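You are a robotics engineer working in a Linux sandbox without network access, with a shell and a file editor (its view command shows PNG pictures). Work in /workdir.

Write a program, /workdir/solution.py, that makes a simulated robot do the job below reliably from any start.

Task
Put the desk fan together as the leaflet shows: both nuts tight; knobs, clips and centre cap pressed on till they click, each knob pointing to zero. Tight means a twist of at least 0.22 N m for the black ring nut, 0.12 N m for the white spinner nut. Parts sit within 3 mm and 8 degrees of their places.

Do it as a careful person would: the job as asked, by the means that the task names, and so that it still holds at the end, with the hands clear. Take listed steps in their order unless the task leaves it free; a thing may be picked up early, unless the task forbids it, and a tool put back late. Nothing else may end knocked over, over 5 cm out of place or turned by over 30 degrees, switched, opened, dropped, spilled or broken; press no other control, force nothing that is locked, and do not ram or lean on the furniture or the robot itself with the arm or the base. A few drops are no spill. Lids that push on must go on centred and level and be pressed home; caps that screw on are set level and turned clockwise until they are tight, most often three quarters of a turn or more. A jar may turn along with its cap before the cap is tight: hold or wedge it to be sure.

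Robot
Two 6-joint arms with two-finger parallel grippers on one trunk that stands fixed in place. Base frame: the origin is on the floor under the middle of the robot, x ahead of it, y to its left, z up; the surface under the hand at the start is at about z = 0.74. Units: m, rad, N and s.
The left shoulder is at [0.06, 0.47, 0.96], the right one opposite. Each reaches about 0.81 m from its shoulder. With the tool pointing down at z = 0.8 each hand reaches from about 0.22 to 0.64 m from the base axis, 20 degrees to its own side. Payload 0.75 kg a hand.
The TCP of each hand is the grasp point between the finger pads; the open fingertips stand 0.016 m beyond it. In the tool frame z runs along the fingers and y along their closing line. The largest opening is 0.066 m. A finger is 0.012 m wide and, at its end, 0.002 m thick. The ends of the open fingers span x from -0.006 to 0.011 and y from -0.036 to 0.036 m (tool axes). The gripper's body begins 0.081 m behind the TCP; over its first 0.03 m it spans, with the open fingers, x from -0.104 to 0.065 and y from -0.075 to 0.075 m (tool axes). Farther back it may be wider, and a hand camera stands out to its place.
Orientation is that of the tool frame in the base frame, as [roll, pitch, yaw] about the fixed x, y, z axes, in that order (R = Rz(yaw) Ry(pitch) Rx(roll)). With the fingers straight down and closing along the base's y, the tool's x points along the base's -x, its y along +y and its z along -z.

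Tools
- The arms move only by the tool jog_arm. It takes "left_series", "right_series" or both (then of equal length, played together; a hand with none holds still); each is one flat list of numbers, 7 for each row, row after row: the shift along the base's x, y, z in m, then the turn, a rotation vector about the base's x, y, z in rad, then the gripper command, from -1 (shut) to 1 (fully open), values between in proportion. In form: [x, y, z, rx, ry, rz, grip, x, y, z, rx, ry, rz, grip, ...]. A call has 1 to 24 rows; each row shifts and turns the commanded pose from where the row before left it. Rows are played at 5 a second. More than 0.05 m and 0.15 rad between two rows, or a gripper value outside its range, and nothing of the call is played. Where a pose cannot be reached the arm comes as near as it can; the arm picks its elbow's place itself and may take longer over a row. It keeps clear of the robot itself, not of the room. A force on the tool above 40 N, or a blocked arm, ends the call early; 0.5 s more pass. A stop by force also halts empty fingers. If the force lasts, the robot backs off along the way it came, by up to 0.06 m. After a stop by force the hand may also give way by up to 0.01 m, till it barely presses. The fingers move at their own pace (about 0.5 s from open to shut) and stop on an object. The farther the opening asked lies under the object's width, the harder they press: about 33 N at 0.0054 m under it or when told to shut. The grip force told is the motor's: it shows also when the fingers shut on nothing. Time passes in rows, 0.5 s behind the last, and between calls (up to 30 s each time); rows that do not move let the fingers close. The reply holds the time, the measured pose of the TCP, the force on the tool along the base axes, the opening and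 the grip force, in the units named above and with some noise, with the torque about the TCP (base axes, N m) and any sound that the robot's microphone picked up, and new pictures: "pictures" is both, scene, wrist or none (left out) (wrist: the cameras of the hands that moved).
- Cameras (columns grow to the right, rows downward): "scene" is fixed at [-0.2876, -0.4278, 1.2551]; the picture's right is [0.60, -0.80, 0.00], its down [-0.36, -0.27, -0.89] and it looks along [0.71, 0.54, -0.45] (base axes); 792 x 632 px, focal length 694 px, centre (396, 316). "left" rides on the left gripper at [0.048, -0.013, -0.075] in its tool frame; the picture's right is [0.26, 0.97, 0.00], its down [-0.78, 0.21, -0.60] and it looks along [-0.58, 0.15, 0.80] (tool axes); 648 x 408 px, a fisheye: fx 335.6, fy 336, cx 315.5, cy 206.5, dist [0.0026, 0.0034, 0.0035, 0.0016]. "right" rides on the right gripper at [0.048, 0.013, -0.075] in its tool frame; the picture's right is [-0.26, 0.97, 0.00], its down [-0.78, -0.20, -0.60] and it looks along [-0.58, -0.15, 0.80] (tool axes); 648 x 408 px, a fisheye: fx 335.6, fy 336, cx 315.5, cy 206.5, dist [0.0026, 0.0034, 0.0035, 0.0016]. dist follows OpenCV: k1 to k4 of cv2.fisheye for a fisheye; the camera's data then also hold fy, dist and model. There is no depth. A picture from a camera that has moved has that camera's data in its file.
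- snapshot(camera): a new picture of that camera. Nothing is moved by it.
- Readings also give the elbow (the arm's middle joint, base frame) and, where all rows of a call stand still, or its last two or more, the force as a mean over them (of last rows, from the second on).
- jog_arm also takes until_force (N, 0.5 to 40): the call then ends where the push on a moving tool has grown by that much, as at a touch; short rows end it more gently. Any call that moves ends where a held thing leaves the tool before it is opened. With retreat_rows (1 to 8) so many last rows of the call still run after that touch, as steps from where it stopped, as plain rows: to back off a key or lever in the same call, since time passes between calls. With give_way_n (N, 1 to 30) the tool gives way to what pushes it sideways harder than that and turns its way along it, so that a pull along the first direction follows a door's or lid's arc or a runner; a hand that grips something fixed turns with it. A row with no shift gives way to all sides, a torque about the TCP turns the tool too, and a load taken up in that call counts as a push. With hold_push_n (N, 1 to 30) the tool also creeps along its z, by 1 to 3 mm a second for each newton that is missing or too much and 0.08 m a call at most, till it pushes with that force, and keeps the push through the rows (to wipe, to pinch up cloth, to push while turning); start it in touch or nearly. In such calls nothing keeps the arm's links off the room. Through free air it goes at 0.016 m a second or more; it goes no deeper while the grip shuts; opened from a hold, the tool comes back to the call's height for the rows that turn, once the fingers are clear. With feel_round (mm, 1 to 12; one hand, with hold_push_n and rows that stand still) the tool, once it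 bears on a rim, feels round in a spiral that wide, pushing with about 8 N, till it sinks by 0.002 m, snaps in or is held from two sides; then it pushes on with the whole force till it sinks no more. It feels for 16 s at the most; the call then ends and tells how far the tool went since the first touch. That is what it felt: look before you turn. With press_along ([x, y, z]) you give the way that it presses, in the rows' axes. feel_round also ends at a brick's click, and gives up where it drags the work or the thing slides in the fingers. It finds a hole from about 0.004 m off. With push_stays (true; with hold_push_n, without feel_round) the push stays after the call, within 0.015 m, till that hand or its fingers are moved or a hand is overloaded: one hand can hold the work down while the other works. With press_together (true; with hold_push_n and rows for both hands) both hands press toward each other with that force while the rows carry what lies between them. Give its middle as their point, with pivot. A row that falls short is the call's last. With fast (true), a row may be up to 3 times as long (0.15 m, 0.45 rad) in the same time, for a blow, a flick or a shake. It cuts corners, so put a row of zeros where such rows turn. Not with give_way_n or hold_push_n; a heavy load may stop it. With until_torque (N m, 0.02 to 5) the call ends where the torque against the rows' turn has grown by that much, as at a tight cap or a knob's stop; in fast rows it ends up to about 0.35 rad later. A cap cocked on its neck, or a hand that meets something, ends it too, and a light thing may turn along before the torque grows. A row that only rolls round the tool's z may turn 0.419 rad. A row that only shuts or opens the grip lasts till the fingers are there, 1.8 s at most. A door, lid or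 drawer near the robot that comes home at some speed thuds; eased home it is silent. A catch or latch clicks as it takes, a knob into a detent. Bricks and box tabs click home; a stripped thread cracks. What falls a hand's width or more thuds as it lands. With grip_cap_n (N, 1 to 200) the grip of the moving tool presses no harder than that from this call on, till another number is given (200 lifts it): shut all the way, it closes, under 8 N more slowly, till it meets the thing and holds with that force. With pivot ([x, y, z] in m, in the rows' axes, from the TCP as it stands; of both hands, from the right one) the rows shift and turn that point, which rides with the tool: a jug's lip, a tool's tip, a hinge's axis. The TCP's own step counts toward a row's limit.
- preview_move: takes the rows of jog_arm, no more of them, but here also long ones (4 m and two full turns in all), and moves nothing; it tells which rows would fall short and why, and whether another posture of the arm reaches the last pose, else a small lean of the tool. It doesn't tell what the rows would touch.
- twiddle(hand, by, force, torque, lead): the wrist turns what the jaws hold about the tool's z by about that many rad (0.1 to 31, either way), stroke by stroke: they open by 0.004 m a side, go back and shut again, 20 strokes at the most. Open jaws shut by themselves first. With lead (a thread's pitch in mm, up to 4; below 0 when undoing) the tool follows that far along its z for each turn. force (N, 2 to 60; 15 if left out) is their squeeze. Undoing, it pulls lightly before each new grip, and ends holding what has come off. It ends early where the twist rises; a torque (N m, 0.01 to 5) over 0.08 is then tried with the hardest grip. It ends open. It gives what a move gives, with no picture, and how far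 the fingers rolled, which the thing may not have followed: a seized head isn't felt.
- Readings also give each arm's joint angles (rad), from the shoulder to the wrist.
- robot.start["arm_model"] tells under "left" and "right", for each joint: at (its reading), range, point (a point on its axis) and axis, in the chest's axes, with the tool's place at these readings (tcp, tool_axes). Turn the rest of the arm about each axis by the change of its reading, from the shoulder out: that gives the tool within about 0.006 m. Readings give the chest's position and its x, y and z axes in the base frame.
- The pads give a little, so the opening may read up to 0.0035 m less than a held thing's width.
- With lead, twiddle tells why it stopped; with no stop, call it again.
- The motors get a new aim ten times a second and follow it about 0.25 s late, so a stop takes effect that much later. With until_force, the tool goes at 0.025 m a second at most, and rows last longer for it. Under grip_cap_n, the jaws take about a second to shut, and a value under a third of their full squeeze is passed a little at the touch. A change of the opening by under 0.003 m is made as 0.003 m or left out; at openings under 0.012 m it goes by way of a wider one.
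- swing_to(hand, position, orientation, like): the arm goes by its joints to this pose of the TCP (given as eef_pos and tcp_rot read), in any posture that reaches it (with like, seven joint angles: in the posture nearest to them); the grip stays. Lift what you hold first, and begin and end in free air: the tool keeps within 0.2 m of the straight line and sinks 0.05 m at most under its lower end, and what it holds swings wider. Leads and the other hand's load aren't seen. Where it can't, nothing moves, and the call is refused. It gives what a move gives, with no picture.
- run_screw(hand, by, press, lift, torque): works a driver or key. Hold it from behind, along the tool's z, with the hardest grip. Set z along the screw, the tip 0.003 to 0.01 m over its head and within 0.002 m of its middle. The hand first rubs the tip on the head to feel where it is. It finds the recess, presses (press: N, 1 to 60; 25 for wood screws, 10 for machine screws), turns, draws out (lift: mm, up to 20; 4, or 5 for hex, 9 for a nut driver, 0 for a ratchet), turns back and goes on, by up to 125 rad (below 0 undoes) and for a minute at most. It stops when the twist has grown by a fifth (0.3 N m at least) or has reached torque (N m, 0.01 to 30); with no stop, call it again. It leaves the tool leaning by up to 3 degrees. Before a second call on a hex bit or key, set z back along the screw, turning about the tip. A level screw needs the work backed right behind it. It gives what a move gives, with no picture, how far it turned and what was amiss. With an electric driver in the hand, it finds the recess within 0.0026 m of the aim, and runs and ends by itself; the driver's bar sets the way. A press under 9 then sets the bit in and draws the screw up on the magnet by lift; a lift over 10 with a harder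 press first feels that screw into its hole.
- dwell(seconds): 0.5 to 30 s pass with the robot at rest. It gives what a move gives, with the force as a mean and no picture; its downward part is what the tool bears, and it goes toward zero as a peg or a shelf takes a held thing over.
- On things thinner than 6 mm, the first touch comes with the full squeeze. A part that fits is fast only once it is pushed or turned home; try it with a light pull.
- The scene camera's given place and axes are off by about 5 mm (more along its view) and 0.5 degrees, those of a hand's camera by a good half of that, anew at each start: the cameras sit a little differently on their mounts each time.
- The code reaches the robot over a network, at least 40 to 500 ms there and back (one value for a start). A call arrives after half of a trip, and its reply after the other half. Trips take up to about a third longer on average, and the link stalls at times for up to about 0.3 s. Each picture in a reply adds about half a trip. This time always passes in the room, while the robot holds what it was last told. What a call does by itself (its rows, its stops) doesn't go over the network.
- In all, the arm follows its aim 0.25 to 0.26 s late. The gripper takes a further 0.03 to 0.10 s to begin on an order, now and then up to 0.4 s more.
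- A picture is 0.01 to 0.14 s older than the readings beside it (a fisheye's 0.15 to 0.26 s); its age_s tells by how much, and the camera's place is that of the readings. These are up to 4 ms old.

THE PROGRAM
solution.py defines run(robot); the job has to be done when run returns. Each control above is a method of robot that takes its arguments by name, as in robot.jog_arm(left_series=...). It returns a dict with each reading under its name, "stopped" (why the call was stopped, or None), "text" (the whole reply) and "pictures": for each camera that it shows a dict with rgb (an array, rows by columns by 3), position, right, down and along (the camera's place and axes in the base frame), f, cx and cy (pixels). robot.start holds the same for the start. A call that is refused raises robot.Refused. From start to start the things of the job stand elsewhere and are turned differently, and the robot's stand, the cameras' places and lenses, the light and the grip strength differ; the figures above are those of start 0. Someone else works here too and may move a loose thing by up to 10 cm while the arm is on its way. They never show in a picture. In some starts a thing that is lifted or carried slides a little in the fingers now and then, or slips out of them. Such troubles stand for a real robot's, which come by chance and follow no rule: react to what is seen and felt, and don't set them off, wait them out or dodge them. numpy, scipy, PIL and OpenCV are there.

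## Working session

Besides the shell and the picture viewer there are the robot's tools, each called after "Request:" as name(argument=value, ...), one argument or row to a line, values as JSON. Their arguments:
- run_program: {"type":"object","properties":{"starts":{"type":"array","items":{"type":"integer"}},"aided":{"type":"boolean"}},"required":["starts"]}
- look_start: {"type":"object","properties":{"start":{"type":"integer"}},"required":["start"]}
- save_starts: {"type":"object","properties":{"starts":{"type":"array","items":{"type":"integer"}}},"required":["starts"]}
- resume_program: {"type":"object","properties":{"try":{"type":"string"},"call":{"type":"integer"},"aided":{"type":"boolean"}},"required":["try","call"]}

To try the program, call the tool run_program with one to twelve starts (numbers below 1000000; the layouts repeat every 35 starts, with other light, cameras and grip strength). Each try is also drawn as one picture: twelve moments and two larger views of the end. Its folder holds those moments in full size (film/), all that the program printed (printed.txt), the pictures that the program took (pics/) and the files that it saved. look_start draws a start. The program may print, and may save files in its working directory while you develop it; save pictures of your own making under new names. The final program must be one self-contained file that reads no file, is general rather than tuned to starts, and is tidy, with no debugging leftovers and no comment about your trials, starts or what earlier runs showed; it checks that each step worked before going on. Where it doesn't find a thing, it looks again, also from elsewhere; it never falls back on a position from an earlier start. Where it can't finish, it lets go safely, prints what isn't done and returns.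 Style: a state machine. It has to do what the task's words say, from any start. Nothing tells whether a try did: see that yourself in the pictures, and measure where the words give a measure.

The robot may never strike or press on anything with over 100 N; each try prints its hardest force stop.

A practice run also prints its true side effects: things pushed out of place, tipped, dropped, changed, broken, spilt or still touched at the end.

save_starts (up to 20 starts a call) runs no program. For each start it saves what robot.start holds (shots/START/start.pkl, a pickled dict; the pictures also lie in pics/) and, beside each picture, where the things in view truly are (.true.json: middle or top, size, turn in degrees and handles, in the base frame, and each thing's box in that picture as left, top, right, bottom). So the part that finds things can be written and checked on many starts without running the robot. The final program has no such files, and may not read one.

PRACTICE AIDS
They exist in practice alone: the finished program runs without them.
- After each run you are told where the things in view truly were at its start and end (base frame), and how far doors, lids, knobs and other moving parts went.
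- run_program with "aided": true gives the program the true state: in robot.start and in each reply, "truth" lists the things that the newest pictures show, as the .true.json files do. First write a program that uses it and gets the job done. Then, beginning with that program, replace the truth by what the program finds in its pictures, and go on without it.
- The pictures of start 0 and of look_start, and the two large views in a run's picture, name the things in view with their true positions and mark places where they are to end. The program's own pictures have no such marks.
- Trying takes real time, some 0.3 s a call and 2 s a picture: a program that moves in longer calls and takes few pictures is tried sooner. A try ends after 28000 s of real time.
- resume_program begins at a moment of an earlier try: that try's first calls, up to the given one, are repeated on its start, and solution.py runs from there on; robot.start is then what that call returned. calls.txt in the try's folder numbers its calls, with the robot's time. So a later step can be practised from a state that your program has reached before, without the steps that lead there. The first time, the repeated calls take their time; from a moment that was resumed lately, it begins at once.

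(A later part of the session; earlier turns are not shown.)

Request:
run_program(
  starts=[202,203,204,205,206,207,208,209,210,211,212,213],
)

```text
start 202: the program ran to its end; ended at 1968 s after 830 calls; force stops 0; side effects: none; picture: runs/061_start202/film.png
truly, at the start (base frame, m): desk fan stand middle [0.485, -0.15, 0.82], turned -90.0 degrees; small white guard middle [0.532, 0.055, 0.772], turned -90.0 degrees; hub spacer middle [0.641, 0.086, 0.744], turned -73.0 degrees; small orange propeller middle [0.41, 0.235, 0.758], turned -156.0 degrees; small teal guard middle [0.511, -0.408, 0.77], turned -144.0 degrees; black speed knob middle [0.367, -0.098, 0.756], turned 70.0 degrees; red timer knob middle [0.625, -0.158, 0.756], turned 177.0 degrees; black ring nut middle [0.322, 0.067, 0.753], turned 53.0 degrees; white spinner nut middle [0.304, 0.213, 0.755], turned -68.0 degrees; rim clip middle [0.446, -0.063, 0.754], turned 16.0 degrees; rim clip middle [0.287, -0.273, 0.754], turned 172.0 degrees; rim clip middle [0.642, -0.322, 0.746], turned 41.0 degrees; rim clip middle [0.289, -0.463, 0.754], turned 62.0 degrees; centre cap middle [0.332, -0.297, 0.755], turned 7.0 degrees; grey work board middle [0.452, -0.15, 0.744], turned -90.0 degrees; purple plug middle [0.543, 0.341, 0.746], turned 90.0 degrees
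truly, at the end (base frame, m): desk fan stand middle [0.337, -0.001, 0.82], turned -84.0 degrees; small white guard middle [0.359, 0.001, 0.86], turned -84.0 degrees; small orange propeller middle [0.359, -0.005, 0.872], turned -86.0 degrees; small teal guard middle [0.359, 0.001, 0.894], turned -84.0 degrees; black speed knob middle [0.29, 0.026, 0.777], turned -88.0 degrees; red timer knob middle [0.297, -0.038, 0.777], turned -75.0 degrees; black ring nut middle [0.359, 0.001, 0.846], turned 141.0 degrees; white spinner nut middle [0.359, 0.001, 0.89], turned 51.0 degrees; rim clip middle [0.294, 0.054, 0.883], turned 174.0 degrees; rim clip middle [0.306, -0.064, 0.883], turned -172.0 degrees; rim clip middle [0.424, -0.052, 0.883], turned 167.0 degrees; rim clip middle [0.412, 0.066, 0.883], turned 147.0 degrees; centre cap middle [0.359, 0.001, 0.912], turned 53.0 degrees; white plug middle [0.543, 0.425, 0.746], turned 90.0 degrees; red plug middle [0.543, 0.383, 0.746], turned 90.0 degrees; purple plug middle [0.543, 0.341, 0.746], turned 90.0 degrees
Setback in step 'seat': the timer knob does not go down
The fan is put together.

start 203: the program ran to its end; ended at 1314 s after 500 calls; force stops 0; side effects: none; picture: runs/061_start203/film.png
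truly, at the start (base frame, m): desk fan stand middle [0.416, -0.005, 0.82], turned -3.0 degrees; small white guard middle [0.553, 0.21, 0.772], turned 82.0 degrees; hub spacer middle [0.448, 0.091, 0.752], turned 77.0 degrees; small orange propeller middle [0.331, 0.3, 0.758], turned -13.0 degrees; small teal guard middle [0.525, -0.202, 0.77], turned -92.0 degrees; black speed knob middle [0.311, -0.005, 0.756], turned -147.0 degrees; red timer knob middle [0.529, -0.338, 0.756], turned -153.0 degrees; black ring nut middle [0.626, 0.049, 0.753], turned -122.0 degrees; white spinner nut middle [0.435, 0.303, 0.755], turned 11.0 degrees; rim clip middle [0.566, 0.08, 0.754], turned 145.0 degrees; rim clip middle [0.279, 0.036, 0.754], turned 177.0 degrees; rim clip middle [0.372, -0.382, 0.754], turned 130.0 degrees; rim clip middle [0.539, -0.031, 0.754], turned -98.0 degrees; centre cap middle [0.343, -0.217, 0.755], turned -133.0 degrees; grey work board middle [0.45, 0.005, 0.744], turned -92.0 degrees
truly, at the end (base frame, m): desk fan stand middle [0.336, 0.005, 0.82], turned -88.0 degrees; small white guard middle [0.357, 0.006, 0.86], turned 92.0 degrees; hub spacer middle [0.358, 0.006, 0.857], turned 52.0 degrees; small orange propeller middle [0.331, 0.3, 0.758], turned -13.0 degrees; small teal guard middle [0.525, -0.202, 0.77], turned -92.0 degrees; black speed knob middle [0.291, 0.035, 0.777], turned -88.0 degrees; red timer knob middle [0.293, -0.029, 0.777], turned -87.0 degrees; black ring nut middle [0.358, 0.005, 0.846], turned -62.0 degrees; white spinner nut middle [0.434, 0.303, 0.755], turned 11.0 degrees; rim clip middle [0.566, 0.08, 0.754], turned 145.0 degrees; rim clip middle [0.308, 0.136, 0.754], turned -169.0 degrees; rim clip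 middle [0.372, -0.382, 0.754], turned 130.0 degrees; rim clip middle [0.539, -0.032, 0.754], turned -98.0 degrees; centre cap middle [0.343, -0.217, 0.755], turned -133.0 degrees; purple plug middle [0.543, 0.491, 0.746], turned 90.0 degrees
Setback in step 'approach': the speed knob is not where it was
Setback in step 'retake': the fingers have missed the spacer
Setback in step 'retake': the fingers have missed the spacer
Setback in step 'retake': the fingers have missed the spacer
Setback in step 'retake': the fingers have missed the spacer
Setback in step 'retake': the fingers have missed the spacer
Not done: spacer, propeller, spinner nut, teal guard, clip, clip, clip, clip, centre cap

start 204: the program ran to its end; ended at 2459 s after 839 calls; force stops 0; side effects: none; picture: runs/061_start204/film.png
truly, at the start (base frame, m): desk fan stand middle [0.559, 0.085, 0.82], turned -96.0 degrees; small white guard middle [0.598, 0.408, 0.772], turned 56.0 degrees; hub spacer middle [0.327, 0.402, 0.752], turned 39.0 degrees; small orange propeller middle [0.34, 0.281, 0.758], turned -15.0 degrees; small teal guard middle [0.542, -0.123, 0.77], turned 6.0 degrees; black speed knob middle [0.529, 0.194, 0.756], turned 142.0 degrees; red timer knob middle [0.582, -0.235, 0.756], turned -156.0 degrees; black ring nut middle [0.39, 0.158, 0.753], turned 6.0 degrees; white spinner nut middle [0.423, 0.398, 0.755], turned 1.0 degrees; rim clip middle [0.543, -0.319, 0.754], turned 19.0 degrees; rim clip middle [0.298, -0.099, 0.754], turned 140.0 degrees; rim clip middle [0.504, -0.231, 0.754], turned -20.0 degrees; rim clip middle [0.401, -0.073, 0.754], turned -175.0 degrees; centre cap middle [0.42, -0.142, 0.755], turned -43.0 degrees; grey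 work board middle [0.452, 0.063, 0.744], turned -89.0 degrees
truly, at the end (base frame, m): desk fan stand middle [0.334, 0.011, 0.82], turned -93.0 degrees; small white guard middle [0.356, 0.01, 0.86], turned -1.0 degrees; small orange propeller middle [0.362, 0.008, 0.872], turned -23.0 degrees; small teal guard middle [0.356, 0.009, 0.894], turned -1.0 degrees; black speed knob middle [0.292, 0.045, 0.777], turned -93.0 degrees; red timer knob middle [0.289, -0.019, 0.777], turned -95.0 degrees; black ring nut middle [0.356, 0.01, 0.846], turned 105.0 degrees; rim clip middle [0.296, -0.049, 0.883], turned 47.0 degrees; rim clip middle [0.415, -0.051, 0.883], turned -144.0 degrees; rim clip middle [0.456, -0.009, 0.754], turned 99.0 degrees; rim clip middle [0.298, 0.07, 0.883], turned 93.0 degrees; centre cap middle [0.42, -0.142, 0.755], turned -43.0 degrees; purple plug middle [0.543, 0.541, 0.746], turned 90.0 degrees; red plug middle [0.543, 0.583, 0.746], turned 90.0 degrees; white plug middle [0.543, 0.625, 0.746], turned 90.0 degrees
Setback in step 'approach': the clip is not where it was
Setback in step 'choose': there is no way to get the clip to its place
Setback in step 'choose': there is no way to get the clip to its place
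Setback in step 'choose': there is no way to get the clip to its place
Setback in step 'choose': there is no way to get the clip to its place
Setback in step 'choose': there is no way to get the clip to its place
Setback in step 'choose': there is no way to get the clip to its place
Setback in step 'choose': there is no way to get the clip to its place
Setback in step 'choose': there is no way to get the clip to its place
Setback in step 'choose': there is no way to get the clip to its place
Not done: clip, centre cap

start 205: the program ran to its end; ended at 2610 s after 948 calls; force stops 1, the hardest at 40 N; side effects: none; picture: runs/061_start205/film.png
truly, at the start (base frame, m): desk fan stand middle [0.49, 0.027, 0.82], turned 101.0 degrees; small white guard middle [0.54, 0.257, 0.772], turned -91.0 degrees; hub spacer middle [0.595, 0.156, 0.752], turned 19.0 degrees; small orange propeller middle [0.364, 0.294, 0.758], turned -81.0 degrees; small teal guard middle [0.553, -0.244, 0.77], turned 174.0 degrees; black speed knob middle [0.375, 0.026, 0.756], turned -61.0 degrees; red timer knob middle [0.342, -0.248, 0.756], turned 69.0 degrees; black ring nut middle [0.293, 0.449, 0.751], turned 86.0 degrees; white spinner nut middle [0.402, 0.415, 0.755], turned -46.0 degrees; rim clip middle [0.296, -0.176, 0.754], turned -75.0 degrees; rim clip middle [0.653, -0.09, 0.746], turned 150.0 degrees; rim clip middle [0.355, -0.31, 0.754], turned 23.0 degrees; rim clip middle [0.535, -0.116, 0.754], turned 154.0 degrees; centre cap middle [0.319, -0.12, 0.755], turned -7.0 degrees; grey work board middle [0.455, 0.053, 0.744], turned -91.0 degrees
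truly, at the end (base frame, m): desk fan stand middle [0.337, 0.012, 0.82], turned -87.0 degrees; small white guard middle [0.359, 0.014, 0.86], turned -88.0 degrees; hub spacer middle [0.359, 0.014, 0.857], turned 16.0 degrees; small orange propeller middle [0.354, 0.012, 0.872], turned -157.0 degrees; small teal guard middle [0.36, 0.014, 0.894], turned -178.0 degrees; black speed knob middle [0.291, 0.042, 0.777], turned -87.0 degrees; red timer knob middle [0.295, -0.022, 0.777], turned -89.0 degrees; black ring nut middle [0.359, 0.014, 0.846], turned -40.0 degrees; white spinner nut middle [0.359, 0.014, 0.89], turned 44.0 degrees; rim clip middle [0.302, -0.048, 0.883], turned -122.0 degrees; rim clip middle [0.416, 0.075, 0.883], turned 97.0 degrees; rim clip middle [0.297, 0.07, 0.883], turned -22.0 degrees; rim clip middle [0.421, -0.043, 0.883], turned -114.0 degrees; centre cap middle [0.36, 0.014, 0.912], turned 59.0 degrees; white plug middle [0.543, 0.625, 0.746], turned 90.0 degrees
Setback in step 'approach': the timer knob is not where it was
Setback in step 'insert': stopped in row 4 (left hand): the force on the tool passed its limit at 40 N (the readings are from after the stop); the commanded pose is now the measured one
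Setback in step 'survey': not all parts are in sight
Setback in step 'take': the fingers have missed the clip
Setback in step 'take': the clip does not show between the fingers
The fan is put together.

start 206: the program ran to its end; ended at 1993 s after 867 calls; force stops 0; side effects: none; picture: runs/061_start206/film.png
truly, at the start (base frame, m): desk fan stand middle [0.535, -0.01, 0.82], turned -7.0 degrees; small white guard middle [0.52, 0.162, 0.772], turned -90.0 degrees; hub spacer middle [0.329, 0.297, 0.752], turned -20.0 degrees; small orange propeller middle [0.348, 0.171, 0.758], turned -90.0 degrees; small teal guard middle [0.558, -0.202, 0.77], turned 84.0 degrees; black speed knob middle [0.433, -0.064, 0.756], turned 176.0 degrees; red timer knob middle [0.296, -0.021, 0.756], turned -173.0 degrees; black ring nut middle [0.561, 0.344, 0.753], turned 128.0 degrees; white spinner nut middle [0.273, 0.075, 0.755], turned 7.0 degrees; rim clip middle [0.37, -0.181, 0.754], turned -27.0 degrees; rim clip middle [0.412, -0.27, 0.754], turned 164.0 degrees; rim clip middle [0.428, -0.423, 0.754], turned -15.0 degrees; rim clip middle [0.418, -0.134, 0.754], turned -10.0 degrees; centre cap middle [0.484, -0.331, 0.755], turned -179.0 degrees; grey work board middle [0.44, -0.043, 0.744], turned -90.0 degrees
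truly, at the end (base frame, m): desk fan stand middle [0.335, 0.009, 0.82], turned -90.0 degrees; small white guard middle [0.356, 0.009, 0.86], turned -90.0 degrees; small orange propeller middle [0.358, 0.003, 0.872], turned -84.0 degrees; small teal guard middle [0.357, 0.009, 0.894], turned 90.0 degrees; black speed knob middle [0.291, 0.04, 0.777], turned -91.0 degrees; red timer knob middle [0.291, -0.024, 0.777], turned -90.0 degrees; black ring nut middle [0.357, 0.009, 0.846], turned -131.0 degrees; white spinner nut middle [0.357, 0.009, 0.89], turned 134.0 degrees; rim clip middle [0.297, -0.051, 0.883], turned -8.0 degrees; rim clip middle [0.297, 0.068, 0.883], turned 148.0 degrees; rim clip middle [0.416, -0.051, 0.883], turned 115.0 degrees; rim clip middle [0.416, 0.068, 0.883], turned -122.0 degrees; centre cap middle [0.357, 0.009, 0.912], turned -109.0 degrees; purple plug middle [0.543, 0.441, 0.746], turned 90.0 degrees; red plug middle [0.543, 0.483, 0.746], turned 90.0 degrees; white plug middle [0.543, 0.525, 0.746], turned 90.0 degrees
Setback in step 'insert': the clip does not go on
Setback in step 'insert': the clip does not go on
The fan is put together.

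start 207: the program ran to its end; ended at 1690 s after 725 calls; force stops 0; side effects: none; picture: runs/061_start207/film.png
truly, at the start (base frame, m): desk fan stand middle [0.561, 0.091, 0.82], turned -99.0 degrees; small white guard middle [0.537, 0.26, 0.772], turned -90.0 degrees; hub spacer middle [0.4, 0.462, 0.747], turned -3.0 degrees; small orange propeller middle [0.366, 0.271, 0.758], turned -90.0 degrees; small teal guard middle [0.534, -0.15, 0.77], turned -90.0 degrees; black speed knob middle [0.549, -0.04, 0.756], turned -3.0 degrees; red timer knob middle [0.367, -0.29, 0.756], turned 98.0 degrees; black ring nut middle [0.611, 0.422, 0.753], turned -42.0 degrees; white spinner nut middle [0.486, 0.445, 0.755], turned 169.0 degrees; rim clip middle [0.286, 0.174, 0.754], turned -32.0 degrees; rim clip middle [0.44, 0.123, 0.754], turned 105.0 degrees; rim clip middle [0.586, -0.267, 0.754], turned -138.0 degrees; rim clip middle [0.426, -0.213, 0.754], turned -67.0 degrees; centre cap middle [0.304, -0.301, 0.755], turned 78.0 degrees; grey work board middle [0.456, 0.056, 0.744], turned -90.0 degrees
truly, at the end (base frame, m): desk fan stand middle [0.335, 0.019, 0.82], turned -94.0 degrees; small white guard middle [0.356, 0.018, 0.86], turned -94.0 degrees; small orange propeller middle [0.356, 0.012, 0.872], turned -97.0 degrees; small teal guard middle [0.356, 0.018, 0.894], turned -4.0 degrees; black speed knob middle [0.293, 0.054, 0.777], turned -95.0 degrees; red timer knob middle [0.288, -0.01, 0.777], turned -93.0 degrees; black ring nut middle [0.357, 0.017, 0.846], turned -15.0 degrees; white spinner nut middle [0.357, 0.017, 0.89], turned -113.0 degrees; rim clip middle [0.42, 0.073, 0.883], turned 93.0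 degrees; rim clip middle [0.301, 0.081, 0.883], turned 92.0 degrees; rim clip middle [0.293, -0.037, 0.883], turned -124.0 degrees; rim clip middle [0.411, -0.046, 0.883], turned 28.0 degrees; centre cap middle [0.356, 0.018, 0.912], turned 33.0 degrees; purple plug middle [0.543, 0.541, 0.746], turned 90.0 degrees; red plug middle [0.543, 0.583, 0.746], turned 90.0 degrees; white plug middle [0.543, 0.625, 0.746], turned 90.0 degrees
Setback in step 'approach': the teal guard is not where it was
The fan is put together.

start 208: the program ran to its end; ended at 2356 s after 1128 calls; force stops 0; side effects: none; picture: runs/061_start208/film.png
truly, at the start (base frame, m): desk fan stand middle [0.54, 0.182, 0.82], turned -90.0 degrees; small white guard middle [0.613, 0.334, 0.772], turned 178.0 degrees; hub spacer middle [0.667, 0.537, 0.752], turned 168.0 degrees; small orange propeller middle [0.37, 0.441, 0.758], turned 48.0 degrees; small teal guard middle [0.586, -0.024, 0.77], turned -90.0 degrees; black speed knob middle [0.497, 0.436, 0.756], turned 175.0 degrees; red timer knob middle [0.349, -0.066, 0.756], turned 56.0 degrees; black ring nut middle [0.607, 0.535, 0.753], turned -92.0 degrees; white spinner nut middle [0.434, 0.177, 0.755], turned -34.0 degrees; rim clip middle [0.41, -0.178, 0.754], turned -163.0 degrees; rim clip middle [0.396, 0.221, 0.754], turned -75.0 degrees; rim clip middle [0.635, -0.172, 0.754], turned 166.0 degrees; rim clip middle [0.49, 0.09, 0.754], turned 34.0 degrees; centre cap middle [0.325, 0.042, 0.753], turned -110.0 degrees; grey work board middle [0.507, 0.182, 0.744], turned -90.0 degrees; purple plug middle [0.593, 0.641, 0.746], turned 90.0 degrees
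truly, at the end (base frame, m): desk fan stand middle [0.377, 0.053, 0.82], turned -104.0 degrees; small white guard middle [0.399, 0.048, 0.86], turned 165.0 degrees; hub spacer middle [0.398, 0.047, 0.857], turned 111.0 degrees; small orange propeller middle [0.403, 0.044, 0.872], turned -37.0 degrees; small teal guard middle [0.399, 0.048, 0.894], turned -105.0 degrees; black speed knob middle [0.342, 0.095, 0.777], turned -104.0 degrees; red timer knob middle [0.326, 0.033, 0.777], turned -105.0 degrees; black ring nut middle [0.398, 0.048, 0.846], turned -41.0 degrees; white spinner nut middle [0.398, 0.048, 0.89], turned 45.0 degrees; rim clip middle [0.326, 0.005, 0.883], turned -168.0 degrees; rim clip middle [0.471, 0.09, 0.883], turned -37.0 degrees; rim clip middle [0.441, -0.024, 0.883], turned -77.0 degrees; centre cap middle [0.399, 0.048, 0.912], turned -124.0 degrees; grey work board middle [0.507, 0.182, 0.744], turned -90.0 degrees
Setback in step 'approach': the clip is not where it was
Setback in step 'retake': the fingers have missed the teal guard
Setback in step 'insert': the teal guard does not go on
Setback in step 'insert': the clip does not go on
Setback in step 'seat': the clip does not go down
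The fan is put together.

start 209: the program ran to its end; ended at 1856 s after 871 calls; force stops 0; side effects: none; picture: runs/061_start209/film.png
truly, at the start (base frame, m): desk fan stand middle [0.469, 0.156, 0.82], turned -80.0 degrees; small white guard middle [0.544, 0.324, 0.772], turned -90.0 degrees; hub spacer middle [0.602, 0.175, 0.752], turned 151.0 degrees; small orange propeller middle [0.424, 0.5, 0.758], turned 12.0 degrees; small teal guard middle [0.545, -0.086, 0.77], turned -90.0 degrees; black speed knob middle [0.307, 0.139, 0.756], turned 9.0 degrees; red timer knob middle [0.506, -0.194, 0.756], turned -88.0 degrees; black ring nut middle [0.594, 0.452, 0.753], turned -86.0 degrees; white spinner nut middle [0.339, 0.468, 0.755], turned 62.0 degrees; rim clip middle [0.471, 0.019, 0.754], turned -102.0 degrees; rim clip middle [0.341, 0.183, 0.754], turned -99.0 degrees; rim clip middle [0.308, -0.112, 0.754], turned 141.0 degrees; rim clip middle [0.35, -0.114, 0.754], turned -162.0 degrees; centre cap middle [0.368, -0.052, 0.755], turned 43.0 degrees; grey work board middle [0.465, 0.119, 0.744], turned -90.0 degrees
truly, at the end (base frame, m): desk fan stand middle [0.335, -0.012, 0.82], turned -79.0 degrees; small white guard middle [0.357, -0.007, 0.86], turned -167.0 degrees; hub spacer middle [0.357, -0.008, 0.857], turned 123.0 degrees; small orange propeller middle [0.362, -0.011, 0.872], turned -37.0 degrees; small teal guard middle [0.357, -0.007, 0.894], turned -77.0 degrees; black speed knob middle [0.286, 0.012, 0.777], turned -79.0 degrees; red timer knob middle [0.298, -0.051, 0.777], turned -78.0 degrees; black ring nut middle [0.357, -0.007, 0.846], turned 17.0 degrees; white spinner nut middle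 [0.357, -0.007, 0.89], turned 139.0 degrees; rim clip middle [0.312, -0.078, 0.883], turned 44.0 degrees; rim clip middle [0.286, 0.037, 0.883], turned -67.0 degrees; rim clip middle [0.402, 0.064, 0.883], turned -15.0 degrees; rim clip middle [0.428, -0.052, 0.883], turned -55.0 degrees; centre cap middle [0.357, -0.007, 0.912], turned -19.0 degrees; purple plug middle [0.543, 0.591, 0.746], turned 90.0 degrees; red plug middle [0.543, 0.633, 0.746], turned 90.0 degrees
Setback in step 'approach': the centre cap is not where it was
The fan is put together.

start 210: the program ran to its end; ended at 2277 s after 852 calls; force stops 0; side effects: none; picture: runs/061_start210/film.png
truly, at the start (base frame, m): desk fan stand middle [0.559, 0.093, 0.82], turned 94.0 degrees; small white guard middle [0.564, 0.269, 0.772], turned -80.0 degrees; hub spacer middle [0.264, 0.308, 0.744], turned -96.0 degrees; small orange propeller middle [0.308, 0.215, 0.758], turned -14.0 degrees; small teal guard middle [0.52, -0.14, 0.77], turned 37.0 degrees; black speed knob middle [0.271, -0.014, 0.754], turned -34.0 degrees; red timer knob middle [0.363, -0.078, 0.756], turned 149.0 degrees; black ring nut middle [0.572, 0.431, 0.753], turned -153.0 degrees; white spinner nut middle [0.384, 0.447, 0.753], turned -122.0 degrees; rim clip middle [0.35, 0.116, 0.754], turned 167.0 degrees; rim clip middle [0.353, -0.12, 0.754], turned -46.0 degrees; rim clip middle [0.315, -0.217, 0.754], turned -144.0 degrees; rim clip middle [0.34, -0.278, 0.754], turned 25.0 degrees; centre cap middle [0.524, -0.286, 0.755], turned 4.0 degrees; grey work board middle [0.452, 0.05, 0.744], turned -90.0 degrees
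truly, at the end (base frame, m): desk fan stand middle [0.334, 0.005, 0.82], turned -88.0 degrees; small white guard middle [0.355, 0.006, 0.86], turned -88.0 degrees; small orange propeller middle [0.361, 0.007, 0.872], turned 11.0 degrees; small teal guard middle [0.355, 0.005, 0.894], turned 92.0 degrees; black speed knob middle [0.288, 0.035, 0.777], turned -90.0 degrees; red timer knob middle [0.291, -0.029, 0.777], turned -86.0 degrees; black ring nut middle [0.356, 0.006, 0.846], turned -64.0 degrees; white spinner nut middle [0.356, 0.006, 0.89], turned 23.0 degrees; rim clip middle [0.293, 0.063, 0.883], turned -175.0 degrees; rim clip middle [0.412, 0.068, 0.883], turned -165.0 degrees; rim clip middle [0.417, -0.051, 0.883], turned -68.0 degrees; rim clip middle [0.298, -0.056, 0.883], turned 37.0 degrees; centre cap middle [0.355, 0.005, 0.912], turned 76.0 degrees; purple plug middle [0.543, 0.541, 0.746], turned 90.0 degrees; red plug middle [0.543, 0.583, 0.746], turned 90.0 degrees; white plug middle [0.543, 0.625, 0.746], turned 90.0 degrees
Setback in step 'offer': the fan does not show where it should stand
Setback in step 'insert': the clip does not show between the fingers
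Setback in step 'offer': the clip does not show between the fingers
The fan is put together.

start 211: the program ran to its end; ended at 2318 s after 635 calls; force stops 0; side effects: df propeller on the floor; picture: runs/061_start211/film.png
truly, at the start (base frame, m): desk fan stand middle [0.497, -0.029, 0.82], turned 61.0 degrees; small white guard middle [0.522, 0.167, 0.772], turned -90.0 degrees; hub spacer middle [0.441, 0.34, 0.752], turned -15.0 degrees; small orange propeller middle [0.302, 0.303, 0.758], turned -20.0 degrees; small teal guard middle [0.379, -0.248, 0.77], turned -84.0 degrees; black speed knob middle [0.362, 0.074, 0.756], turned -136.0 degrees; red timer knob middle [0.361, -0.408, 0.756], turned 28.0 degrees; black ring nut middle [0.568, 0.351, 0.753], turned -14.0 degrees; white spinner nut middle [0.27, 0.1, 0.755], turned -123.0 degrees; rim clip middle [0.64, -0.081, 0.746], turned 147.0 degrees; rim clip middle [0.309, -0.039, 0.754], turned -32.0 degrees; rim clip middle [0.343, -0.119, 0.754], turned 71.0 degrees; rim clip middle [0.591, -0.177, 0.754], turned 172.0 degrees; centre cap middle [0.569, -0.402, 0.755], turned 7.0 degrees; grey work board middle [0.444, -0.038, 0.744], turned -90.0 degrees
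truly, at the end (base frame, m): desk fan stand middle [0.333, -0.008, 0.82], turned -86.0 degrees; small white guard middle [0.354, -0.006, 0.86], turned -86.0 degrees; hub spacer middle [0.355, -0.007, 0.857], turned -90.0 degrees; small teal guard middle [0.378, -0.248, 0.77], turned -84.0 degrees; black speed knob middle [0.287, 0.021, 0.777], turned -85.0 degrees; red timer knob middle [0.291, -0.043, 0.777], turned -86.0 degrees; black ring nut middle [0.355, -0.006, 0.846], turned 53.0 degrees; white spinner nut middle [0.27, 0.1, 0.755], turned -123.0 degrees; rim clip middle [0.64, -0.081, 0.746], turned 147.0 degrees; rim clip middle [0.298, -0.135, 0.754], turned -35.0 degrees; rim clip middle [0.516, -0.183, 0.754], turned 64.0 degrees; rim clip middle [0.591, -0.177, 0.754], turned 172.0 degrees; centre cap middle [0.569, -0.402, 0.755], turned 7.0 degrees; purple plug middle [0.543, 0.441, 0.746], turned 90.0 degrees
Setback in step 'offer': stopped in row 7 (left hand): the held thing left the tool; the commanded pose is now the measured one
Setback in step 'inspect': the propeller is not in its place
Setback in step 'inspect': the propeller is not in its place
Setback in step 'inspect': the propeller is not in its place
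Setback in step 'inspect': the propeller is not in its place
Setback in step 'inspect': the propeller is not in its place
Setback in step 'inspect': the propeller is not in its place
Setback in step 'inspect': the propeller is not in its place
Setback in step 'inspect': the propeller is not in its place
Not done: propeller, spinner nut, teal guard, clip, clip, clip, clip, centre cap

start 212: the program ran to its end; ended at 2028 s after 894 calls; force stops 2, the hardest at 50 N; side effects: none; picture: runs/061_start212/film.png
truly, at the start (base frame, m): desk fan stand middle [0.485, -0.15, 0.82], turned -90.0 degrees; small white guard middle [0.547, 0.026, 0.772], turned 72.0 degrees; hub spacer middle [0.278, 0.049, 0.752], turned 96.0 degrees; small orange propeller middle [0.62, 0.248, 0.757], turned 106.0 degrees; small teal guard middle [0.56, -0.32, 0.77], turned 88.0 degrees; black speed knob middle [0.305, -0.277, 0.756], turned 155.0 degrees; red timer knob middle [0.379, 0.038, 0.756], turned -97.0 degrees; black ring nut middle [0.31, 0.199, 0.753], turned -67.0 degrees; white spinner nut middle [0.436, 0.176, 0.755], turned 178.0 degrees; rim clip middle [0.279, -0.015, 0.754], turned -60.0 degrees; rim clip middle [0.312, -0.55, 0.746], turned 7.0 degrees; rim clip middle [0.459, -0.295, 0.754], turned -133.0 degrees; rim clip middle [0.292, -0.17, 0.754], turned -173.0 degrees; centre cap middle [0.288, -0.367, 0.755], turned -128.0 degrees; grey work board middle [0.452, -0.15, 0.744], turned -90.0 degrees; purple plug middle [0.543, 0.341, 0.746], turned 90.0 degrees
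truly, at the end (base frame, m): desk fan stand middle [0.327, -0.002, 0.82], turned -77.0 degrees; small white guard middle [0.348, 0.003, 0.86], turned 15.0 degrees; small orange propeller middle [0.347, 0.009, 0.872], turned 104.0 degrees; small teal guard middle [0.348, 0.002, 0.894], turned 105.0 degrees; black speed knob middle [0.277, 0.019, 0.777], turned -78.0 degrees; red timer knob middle [0.291, -0.043, 0.777], turned -77.0 degrees; black ring nut middle [0.348, 0.003, 0.846], turned 98.0 degrees; white spinner nut middle [0.348, 0.003, 0.89], turned -49.0 degrees; rim clip middle [0.39, 0.076, 0.883], turned -18.0 degrees; rim clip middle [0.275, 0.045, 0.883], turned 37.0 degrees; rim clip middle [0.306, -0.07, 0.883], turned -97.0 degrees; rim clip middle [0.421, -0.039, 0.883], turned -160.0 degrees; centre cap middle [0.348, 0.002, 0.912], turned 106.0 degrees; grey work board middle [0.452, -0.15, 0.744], turned -90.0 degrees
Setback in step 'take': stopped in row 3 (right hand): the force on the tool passed its limit at 50 N (the readings are from after the stop); the commanded pose is now the measured one
Setback in step 'take': stopped in row 3 (right hand): the force on the tool passed its limit at 42 N (the readings are from after the stop); the commanded pose is now the measured one
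The fan is put together.

start 213: the program ran to its end; ended at 1644 s after 734 calls; force stops 0; side effects: none; picture: runs/061_start213/film.png
truly, at the start (base frame, m): desk fan stand middle [0.483, -0.045, 0.82], turned -89.0 degrees; small white guard middle [0.528, 0.179, 0.772], turned -95.0 degrees; hub spacer middle [0.57, 0.073, 0.752], turned 139.0 degrees; small orange propeller middle [0.341, 0.325, 0.758], turned 91.0 degrees; small teal guard middle [0.512, -0.241, 0.77], turned 71.0 degrees; black speed knob middle [0.332, -0.126, 0.756], turned -89.0 degrees; red timer knob middle [0.606, -0.097, 0.756], turned 147.0 degrees; black ring nut middle [0.557, 0.351, 0.752], turned 141.0 degrees; white spinner nut middle [0.337, 0.062, 0.755], turned -9.0 degrees; rim clip middle [0.484, -0.445, 0.746], turned -95.0 degrees; rim clip middle [0.378, -0.097, 0.754], turned -82.0 degrees; rim clip middle [0.348, -0.401, 0.754], turned -53.0 degrees; rim clip middle [0.388, -0.251, 0.754], turned 28.0 degrees; centre cap middle [0.533, -0.39, 0.755], turned -10.0 degrees; grey work board middle [0.45, -0.046, 0.744], turned -89.0 degrees
truly, at the end (base frame, m): desk fan stand middle [0.334, 0.004, 0.82], turned -94.0 degrees; small white guard middle [0.356, 0.002, 0.86], turned -94.0 degrees; small orange propeller middle [0.359, 0.008, 0.872], turned 60.0 degrees; small teal guard middle [0.356, 0.001, 0.894], turned 86.0 degrees; black speed knob middle [0.292, 0.039, 0.777], turned -94.0 degrees; red timer knob middle [0.288, -0.025, 0.777], turned -93.0 degrees; black ring nut middle [0.356, 0.002, 0.846], turned -15.0 degrees; white spinner nut middle [0.356, 0.002, 0.89], turned -19.0 degrees; rim clip middle [0.42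, 0.058, 0.883], turned -167.0 degrees; rim clip middle [0.301, 0.065, 0.883], turned -33.0 degrees; rim clip middle [0.412, -0.061, 0.883], turned 71.0 degrees; centre cap middle [0.356, 0.001, 0.912], turned 57.0 degrees; purple plug middle [0.543, 0.441, 0.746], turned 90.0 degrees; red plug middle [0.543, 0.483, 0.746], turned 90.0 degrees; white plug middle [0.543, 0.525, 0.746], turned 90.0 degrees
Setback in step 'insert': the clip does not go on
The fan is put together.
```

```bash
cd /workdir; ls runs/061_start203 runs/061_start203/pics | head -30; head -c 1500 runs/061_start203/calls.txt; cat dev/debug.py
```

```text
runs/061_start203:
calls.txt
film
film.png
pics
printed.txt
solution.py

runs/061_start203/pics:
000_left.json
000_left.png
000_right.json
000_right.png
000_scene.json
000_scene.png
004_left.json
004_left.png
005_left.json
005_left.png
006_left.json
006_left.png
008_left.json
008_left.png
009_left.json
009_left.png
010_left.json
010_left.png
013_right.json
013_right.png
014_right.json
1 2.7 s jog_arm
2 5.3 s jog_arm
3 6.9 s jog_arm
4 9.0 s jog_arm
5 11.2 s jog_arm
6 13.9 s jog_arm
7 15.9 s jog_arm
8 17.9 s jog_arm
9 21.0 s jog_arm
10 22.4 s jog_arm
11 24.6 s jog_arm
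12 26.8 s jog_arm
13 29.6 s jog_arm
14 31.5 s jog_arm
15 33.5 s jog_arm
16 47.0 s jog_arm
17 50.5 s jog_arm
18 53.9 s jog_arm
19 57.6 s jog_arm
20 61.0 s jog_arm
21 65.4 s jog_arm
22 70.9 s jog_arm
23 74.1 s jog_arm
24 77.3 s jog_arm
25 80.9 s jog_arm
26 84.1 s jog_arm
27 87.5 s jog_arm
28 90.8 s jog_arm
29 115.2 s jog_arm
30 118.2 s jog_arm
31 119.4 s jog_arm
32 120.7 s jog_arm
33 122.4 s jog_arm
34 125.9 s jog_arm
35 129.2 s jog_arm
36 132.1 s jog_arm
37 135.1 s jog_arm
38 138.8 s jog_arm
39 141.6 s jog_arm
40 144.4 s jog_arm
41 148.2 s jog_arm
42 150.9 s jog_arm
43 153.8 s jog_arm
44 156.8 s jog_arm
45 160.3 s jog_arm
46 163.1 s jog_arm
47 165.8 s jog_arm
48 177.5 s jog_arm
49 180.9 s jog_arm
50 184.3 s jog_arm
51 187.9 s jog_arm
52 191.2 s jog_arm
53 195.6 s jog_arm
54 201.2 s jog_arm
55 204.3 s jog_arm
56 207.5 s jog_arm
57 211.1 s jog_arm
58 214.2 s jog_arm
59 217.4 s jog_arm
60 220.7 s jog_arm
61 249.2 s jog_arm
62 251.9 s jog_arm
63 253.8 s jog_arm
64 255.7 s jog_arm
65 257.5 s jog_arm
66 258.8 s jog_arm
67 260.1 s jog_arm
68 261.6 s jog_arm
69 263.2 s jog_arm
70 267.7 s jog_arm
71 269.1 s jog_arm
72 270.6 s jog_arm
73 271.5 s jog_arm
74 272.8 s jog_arm
75 274.4 s jog_arm
76 278.7 s jog_arm
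77 282.2 s jog_arm
78 284.0 s jog_arm
79 285.9 s jog_arm
80 287.8 s jog_arm
81 289.6 s jog_arm
82"""dev wrapper: records, logs against the truth, saves snapshots"""
import sys,os,pickle,time,json,io,glob
sys.path.insert(0,'/workdir/dev')
os.environ.setdefault('OPENBLAS_NUM_THREADS','1')
import built
from built import *
np.set_printoptions(precision=1,suppress=True,linewidth=250)
U=np.array([1e3]*3+[57.3]*3)
NM={'stand':('desk fan stand',(0,-22,72)),'white guard':('small white guard',(0,0,24.5)),'teal guard':('small teal guard',(0,0,22)),'propeller':('small orange propeller',(5.5,1.5,10)),
 'spacer':('hub spacer',(0,0,4.2)),'speed knob':('black speed knob',(0,0,8)),'timer knob':('red timer knob',(0,0,8)),'ring nut':('black ring nut',(0,0,5)),'spinner nut':('white spinner nut',(0,0,7.3)),'clip':('rim clip',(0,0,6.3)),'centre cap':('centre cap',(0,0,7))}
KINDS={k.name:k for k in ORDER+(STAND,)}
def extra(r):
    skip=('time_s','left_','right_','chest','stops so','left joints','right joints')
    return ' | '.join(l for l in r['text'].split('\n') if not l.startswith(skip) and 'picture' not in l)[:200]
class Rec:
    def __init__(s,robot,n=0):
        s.robot=robot; s.start=robot.start; s.Refused=robot.Refused; s.n=n; s.f=open('rec.pkl','wb'); s.T={}; s.keep('start',{},robot.start)
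    def keep(s,name,kw,r):
        for k,(n,c) in NM.items():
            t=[t for t in r.get('truth',[]) if t['name']==n]
            if t: s.T[k]=t
        d=dict(r); d['pictures']={c:{k:v for k,v in p.items() if k!='rgb'} for c,p in (r.get('pictures') or {}).items()}
        pickle.dump((s.n,name,kw,d),s.f); s.f.flush()
    def __getattr__(s,name):
        def call(**kw):
            r=getattr(s.robot,name)(**kw); s.n+=1; s.keep(name,kw,r)
            e=extra(r)
            if 'heard' in e or r.get('stopped'): print(f'[{s.n}] !!',e[:130])
            return r
        return call
class Saver(pickle.Pickler):
    def persistent_id(s,o):
        if isinstance(o,Kind): return o.name
        if isinstance(o,(Rec,Replay)): return 'robot'
        if isinstance(o,dict) and 'left_eef_pos' in o: return 'latest'
def restore(path,robot,latest):
    u=pickle.Unpickler(open(path,'rb')); u.persistent_load=lambda i: robot if i=='robot' else latest if i=='latest' else KINDS[i]
    return u.load()
def true_pose(t,k):
    R=rot_z(t['yaw']*DEG); return pose(np.array(t['centre'])-R@np.array(NM[k][1])*MM,R)
class Debug(Job):
    OV='ov'; STOP=99
    def choose(s): return None if len(s.fan.parts)>=s.STOP else Job.choose(s)
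    def truth(s):
        T=s.link.robot.T
        if not s.plan or s.kind.name not in T or 'stand' not in T: return ''
        k=s.kind.name; ref=s.arm.tool[:3,3]; t=min(T[k],key=lambda t:norm(np.array(t['centre'])-ref))
        if s.plan.mounts and (s.offered or norm(np.array(t['centre'])-s.plan.goal[:3,3])<.09 and s.held is not None):
            S=true_pose(T['stand'][0],'stand')
            if s.fan.has(WHITE_GUARD) and s.kind in (TEAL_GUARD,CLIP) and 'white guard' in T:
                S[:3,:3]=rot_z(yaw_of(S)+wrap(T['white guard'][0]['yaw']*DEG-yaw_of(S),math.pi/2))
            d=difference(true_pose(t,k),S@s.plan.seat)*U
            return f"TRUE-seat {d[:3]} yaw {wrap(d[5],s.kind.period) if s.kind.period else 0:.0f} tilt {t['tilt']}"
        return f"TRUE {np.array(t['centre'])*1e3} yaw {t['yaw']} tilt {t['tilt']}"
    def note(s,label,*values,look=False):
        a=s.arm; r=s.link.latest
        if look and s.link.robot.T and AIDED_LOOKS: s.link.call('snapshot',camera=a.name)
        print(f"[{s.link.robot.n}]  ",label,*values,f"F={a.reading('contact_force')} gap={a.gap*1e3:.1f}",s.truth() if look else '',flush=True)
    def seen(s,label,view,body,fit,guess,blockers):
        n=s.link.robot.n; p=fit.pose
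        rel=f"at {p[:3,3]*1e3} yaw {yaw_of(p)/DEG:.0f} tilt {tilt_of(p)/DEG:.0f}" if label=='loose' else ''
        if label=='fan' and s.held is not None and s.plan.mounts: rel=f"part-seat {difference(s.arm.tool@s.held,p@s.plan.seat)*U}"
        print(f"[{n}]   {label} sup {fit.support:.2f}/{fit.count} d {difference(p,guess)*U}",rel,s.truth() if label!='held' and rel or label=='on fan' else '',flush=True)
        if getattr(view,'canvas',None) is None: view.canvas=cv2.resize((view.smooth[:,:,::-1]>>8).astype(np.uint8),None,fx=2,fy=2,interpolation=cv2.INTER_CUBIC)
        back=inverse(view.pose); o=Outline(view,body,fit.where,[(b,back@w) for b,w in blockers])
        for x,y in o.pixels: cv2.circle(view.canvas,(int(round((2*x+.5)*8)),int(round((2*y+.5)*8))),8,(0,255,0) if label in('fan','turn') else (0,0,255),-1,cv2.LINE_AA,3)
        os.makedirs(s.OV,exist_ok=True); cv2.imwrite(f'{s.OV}/{n:04d}.jpg',view.canvas,[cv2.IMWRITE_JPEG_QUALITY,80])
    def enter(s,state):
        n=s.link.robot.n
        if state.__name__ not in('screw','regrip','seat','let_go','carry'): print(f"[{n}] == {state.__name__} t={s.link.latest['time_s']:.0f} cpu={time.process_time():.0f}",flush=True)
        if isinstance(s.link.robot,Rec):
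            os.makedirs('snap',exist_ok=True); Saver(open(f'snap/{n:04d}_{state.__name__}.pkl','wb')).dump((s,state.__name__,s.link.robot.T))
    def surveyed(s):
        print('   stand',s.fan.pose[:2,3]*1e3,round(yaw_of(s.fan.pose)/DEG),'things',*[f"{t.kind.name[:3]}{tuple(int(x) for x in t.middle[:2]*1e3)}{'/%d'%(tilt_of(t.pose)/DEG) if not t.upright else ''}".replace(' ','') for t in s.room.things],len(s.room.things)+len(s.fan.parts),flush=True)
    def planned(s):
        p=s.plan; T=p.grasp
        print(f"   PLAN {s.kind.name} {p.arm.name} at {p.thing.middle[:2]*1e3} lean {math.asin(np.clip(T[2,0],-1,1))/-DEG:.0f} cost {p.cost:.1f}",'MOUNT '+str(p.seat[:2,3]*1e3) if p.mounts else f'SHOVE {p.goal[-1][:2,3]*1e3} {yaw_of(p.goal[-1])/DEG:.0f}' if s.kind is STAND else f'FERRY {p.goal[:2,3]*1e3}',flush=True)
AIDED_LOOKS=False
class Tee:
    def __init__(s): s.f=open('log.txt','w'); s.o=sys.stdout
    def write(s,t):
        s.f.write(t); s.f.flush()
        if t.startswith(('Setback','Not done','The fan is')): s.o.write(t[:110]+'\n')
    def flush(s): s.o.flush()
def run(robot,snap=None):
    sys.stdout=Tee()
    if snap:
        rec=Rec(robot,int(os.path.basename(snap)[:4])); job,state,rec.T=restore(snap,rec,robot.start); job.run(getattr(job,state))
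    else:
        job=Debug(Rec(robot)); job.run(job.begin)
Job.clicks=0; Job.height=0; Job.unsure=None; Job.lost=False; Job.snug=0; Job.shunned=[]; Thing.views=[]; Room.shunned=[]; Room.askew=False
def resumed(robot,snap):
    rec=Rec(robot,int(os.path.basename(snap)[:4])); job,state,rec.T=restore(snap,rec,robot.start); return job
class Replay:
    class Refused(Exception): pass
    class End(BaseException): pass
    def __init__(s,run,n,until):
        s.run=run; s.R={}; s.n=n; s.until=until; s.T={}
        with open(run+'/rec.pkl','rb') as f:
            while True:
                try: e=pickle.load(f); s.R[e[0]]=e
                except Exception: break
        s.first=min(s.R)
        calls=[k for k in sorted(s.R) if k>s.first and s.R[k][3]['pictures']]
        names=sorted({int(f.split('_')[0]) for f in os.listdir(run+'/pics') if f.endswith('.png')})
        s.pic=dict(zip(calls,names[len(names)-len(calls):])); s.pic[s.first]=0
    def reply(s,n):
        d=dict(s.R[n][3])
        for c,p in d['pictures'].items():
            f=f'{s.run}/pics/{s.pic[n]:03d}_{c}.png'
            if os.path.exists(f): p['rgb']=cv2.imread(f)[:,:,::-1]
        for k,(nm,c) in NM.items():
            t=[t for t in d.get('truth',[]) if t['name']==nm]
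            if t: s.T[k]=t
        return d
    def latest(s): return next(s.R[n][3] for n in range(s.n,-1,-1) if n in s.R and 'left_eef_pos' in s.R[n][3])
    def __getattr__(s,name):
        def call(**kw):
            s.n+=1
            if s.n>s.until or s.n not in s.R: raise Replay.End('end')
            if s.R[s.n][1]!=name or s.R[s.n][2].get('pictures')!=kw.get('pictures'): raise Replay.End(f'diverged at {s.n}: {name} vs {s.R[s.n][1]}')
            return s.reply(s.n)
        return call
def snapshot(run,n):
    f=[f for f in sorted(glob.glob(run+'/snap/*.pkl'),key=lambda f:(os.path.basename(f)[:4],os.path.getmtime(f))) if int(os.path.basename(f)[:4])<=n][-1]
    r=Replay(run,int(os.path.basename(f)[:4]),10**9); job,state,r.T=restore(f,r,r.latest()); job.OV='/workdir/view/ov'
    return job,state,r
if __name__=='__main__':
    import debug
    job,state,r=debug.snapshot(sys.argv[1],int(sys.argv[2])); r.until=int(sys.argv[3])
    try: job.run(getattr(job,state))
    except debug.Replay.End as e: print(e)
```

View /workdir/runs/061_start211/film.png

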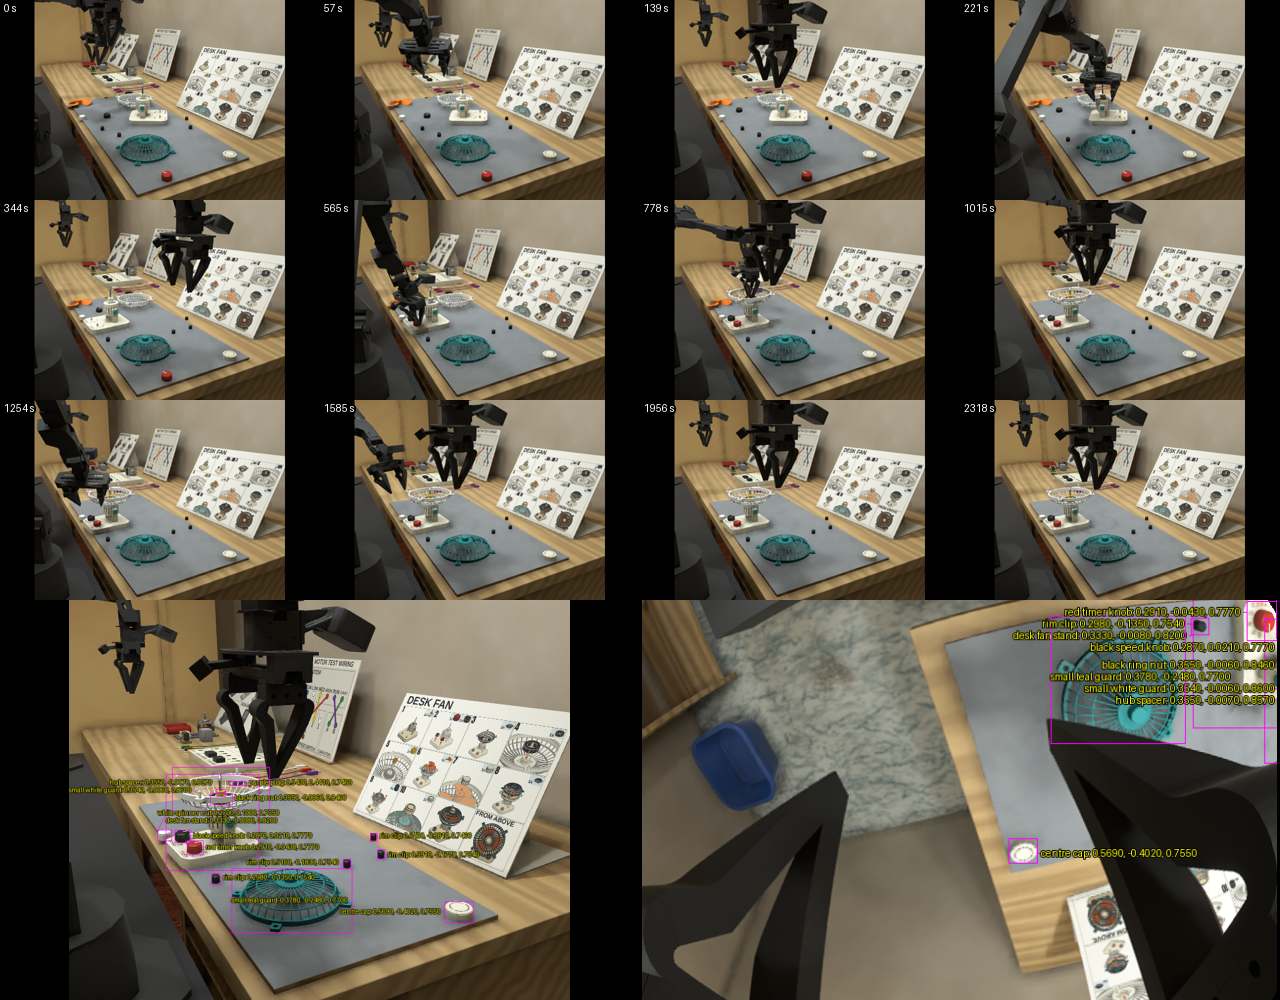

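```bash
cd /workdir && ls runs/061_start203/pics/*.png | tail -100 | xargs -n1 basename | tr '\n' ' '; echo; cat runs/061_start203/pics/004_left.json; cat dev/raw.py; sed -n '280,340p' runs/061_start203/calls.txt | tr '\n' ';'
```

```text
176_right.png 177_right.png 178_right.png 180_right.png 181_right.png 182_right.png 184_right.png 185_right.png 186_right.png 187_right.png 188_right.png 189_right.png 193_left.png 194_left.png 195_left.png 196_left.png 197_left.png 198_left.png 199_left.png 200_left.png 202_left.png 211_left.png 212_left.png 215_left.png 220_left.png 228_left.png 230_right.png 231_right.png 238_right.png 239_right.png 241_right.png 247_right.png 256_right.png 258_left.png 259_left.png 260_left.png 270_left.png 271_left.png 275_left.png 283_left.png 284_left.png 287_left.png 295_left.png 296_left.png 298_left.png 302_left.png 305_left.png 306_left.png 308_left.png 315_left.png 321_left.png 322_left.png 323_left.png 331_left.png 333_left.png 336_left.png 344_left.png 352_left.png 363_left.png 373_left.png 386_left.png 397_left.png 407_left.png 418_left.png 435_left.png 447_left.png 449_left.png 451_left.png 455_left.png 456_left.png 459_left.png 465_left.png 469_left.png 480_left.png 492_left.png 505_left.png 506_left.png 507_left.png 508_left.png 509_left.png 510_left.png 511_left.png 513_right.png 514_right.png 515_right.png 516_right.png 517_right.png 518_right.png 519_right.png 521_right.png 522_right.png 523_right.png 526_left.png 527_left.png 528_left.png 529_left.png 530_left.png 533_right.png 536_left.png 543_left.png 
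{"position": [0.2218, 0.4062, 1.0687], "right": [-0.2519, 0.9677, -0.0041], "down": [0.7736, 0.2039, 0.6], "along": [0.5815, 0.1479, -0.8], "f": 335.6, "cx": 315.5, "cy": 206.5, "fy": 336.0, "dist": [0.0026, 0.0034, 0.0035, 0.0016], "model": "fisheye", "age_s": 0.21}"""raw.py run x0 y0 x1 y1 scale name1 name2 ... (like 773r) -> view/c.jpg"""
import sys,cv2,numpy as np
run=sys.argv[1]; x0,y0,x1,y1=map(int,sys.argv[2:6]); s=float(sys.argv[6]); ims=[]
for n in sys.argv[7:]:
    im=cv2.imread(f"{run}/pics/{int(n[:-1]):03d}_{dict(r='right',l='left')[n[-1]]}.png")[y0:y1,x0:x1]; im=cv2.resize(im,None,fx=s,fy=s,interpolation=cv2.INTER_CUBIC); cv2.putText(im,n,(5,25),0,.8,(0,255,255),2); ims.append(im)
c=max(1,min(len(ims),1500//ims[0].shape[1]))
while len(ims)%c: ims.append(ims[0]*0)
cv2.imwrite('view/c.jpg',np.vstack([np.hstack(ims[i:i+c]) for i in range(0,len(ims),c)]))
280 765.4 s jog_arm;281 767.3 s jog_arm;282 769.1 s jog_arm;283 770.4 s jog_arm;284 771.7 s jog_arm;285 773.5 s jog_arm;286 775.0 s jog_arm;287 776.7 s jog_arm;288 780.3 s jog_arm;289 783.8 s jog_arm;290 785.4 s jog_arm;291 787.5 s jog_arm;292 787.7 s snapshot;293 789.8 s jog_arm;294 791.6 s jog_arm;295 793.5 s jog_arm;296 795.3 s jog_arm;297 797.2 s jog_arm;298 799.1 s jog_arm;299 800.6 s jog_arm;300 800.8 s snapshot;301 802.7 s jog_arm;302 804.0 s jog_arm;303 805.6 s jog_arm;304 811.1 s jog_arm;305 812.0 s jog_arm;306 813.3 s jog_arm;307 817.0 s jog_arm;308 818.7 s jog_arm;309 820.6 s jog_arm;310 821.8 s jog_arm;311 823.3 s jog_arm;312 825.2 s jog_arm;313 826.5 s jog_arm;314 827.7 s jog_arm;315 831.6 s jog_arm;316 832.7 s jog_arm;317 833.9 s jog_arm;318 837.6 s jog_arm;319 839.6 s jog_arm;320 840.9 s jog_arm;321 842.6 s jog_arm;322 849.2 s jog_arm;323 853.3 s jog_arm;324 857.4 s jog_arm;325 858.4 s jog_arm;326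 859.7 s jog_arm;327 863.4 s jog_arm;328 865.0 s jog_arm;329 866.6 s jog_arm;330 867.8 s jog_arm;331 869.7 s jog_arm;332 871.6 s jog_arm;333 873.4 s jog_arm;334 875.1 s jog_arm;335 881.7 s jog_arm;336 885.8 s jog_arm;337 889.9 s jog_arm;338 890.9 s jog_arm;339 892.2 s jog_arm;340 895.9 s jog_arm;
```

```bash
cd /workdir && python dev/raw.py runs/061_start203 200 60 450 260 2 455l 456l 459l 465l 469l 480l 492l 536l 543l
```

```text
(no output)
```

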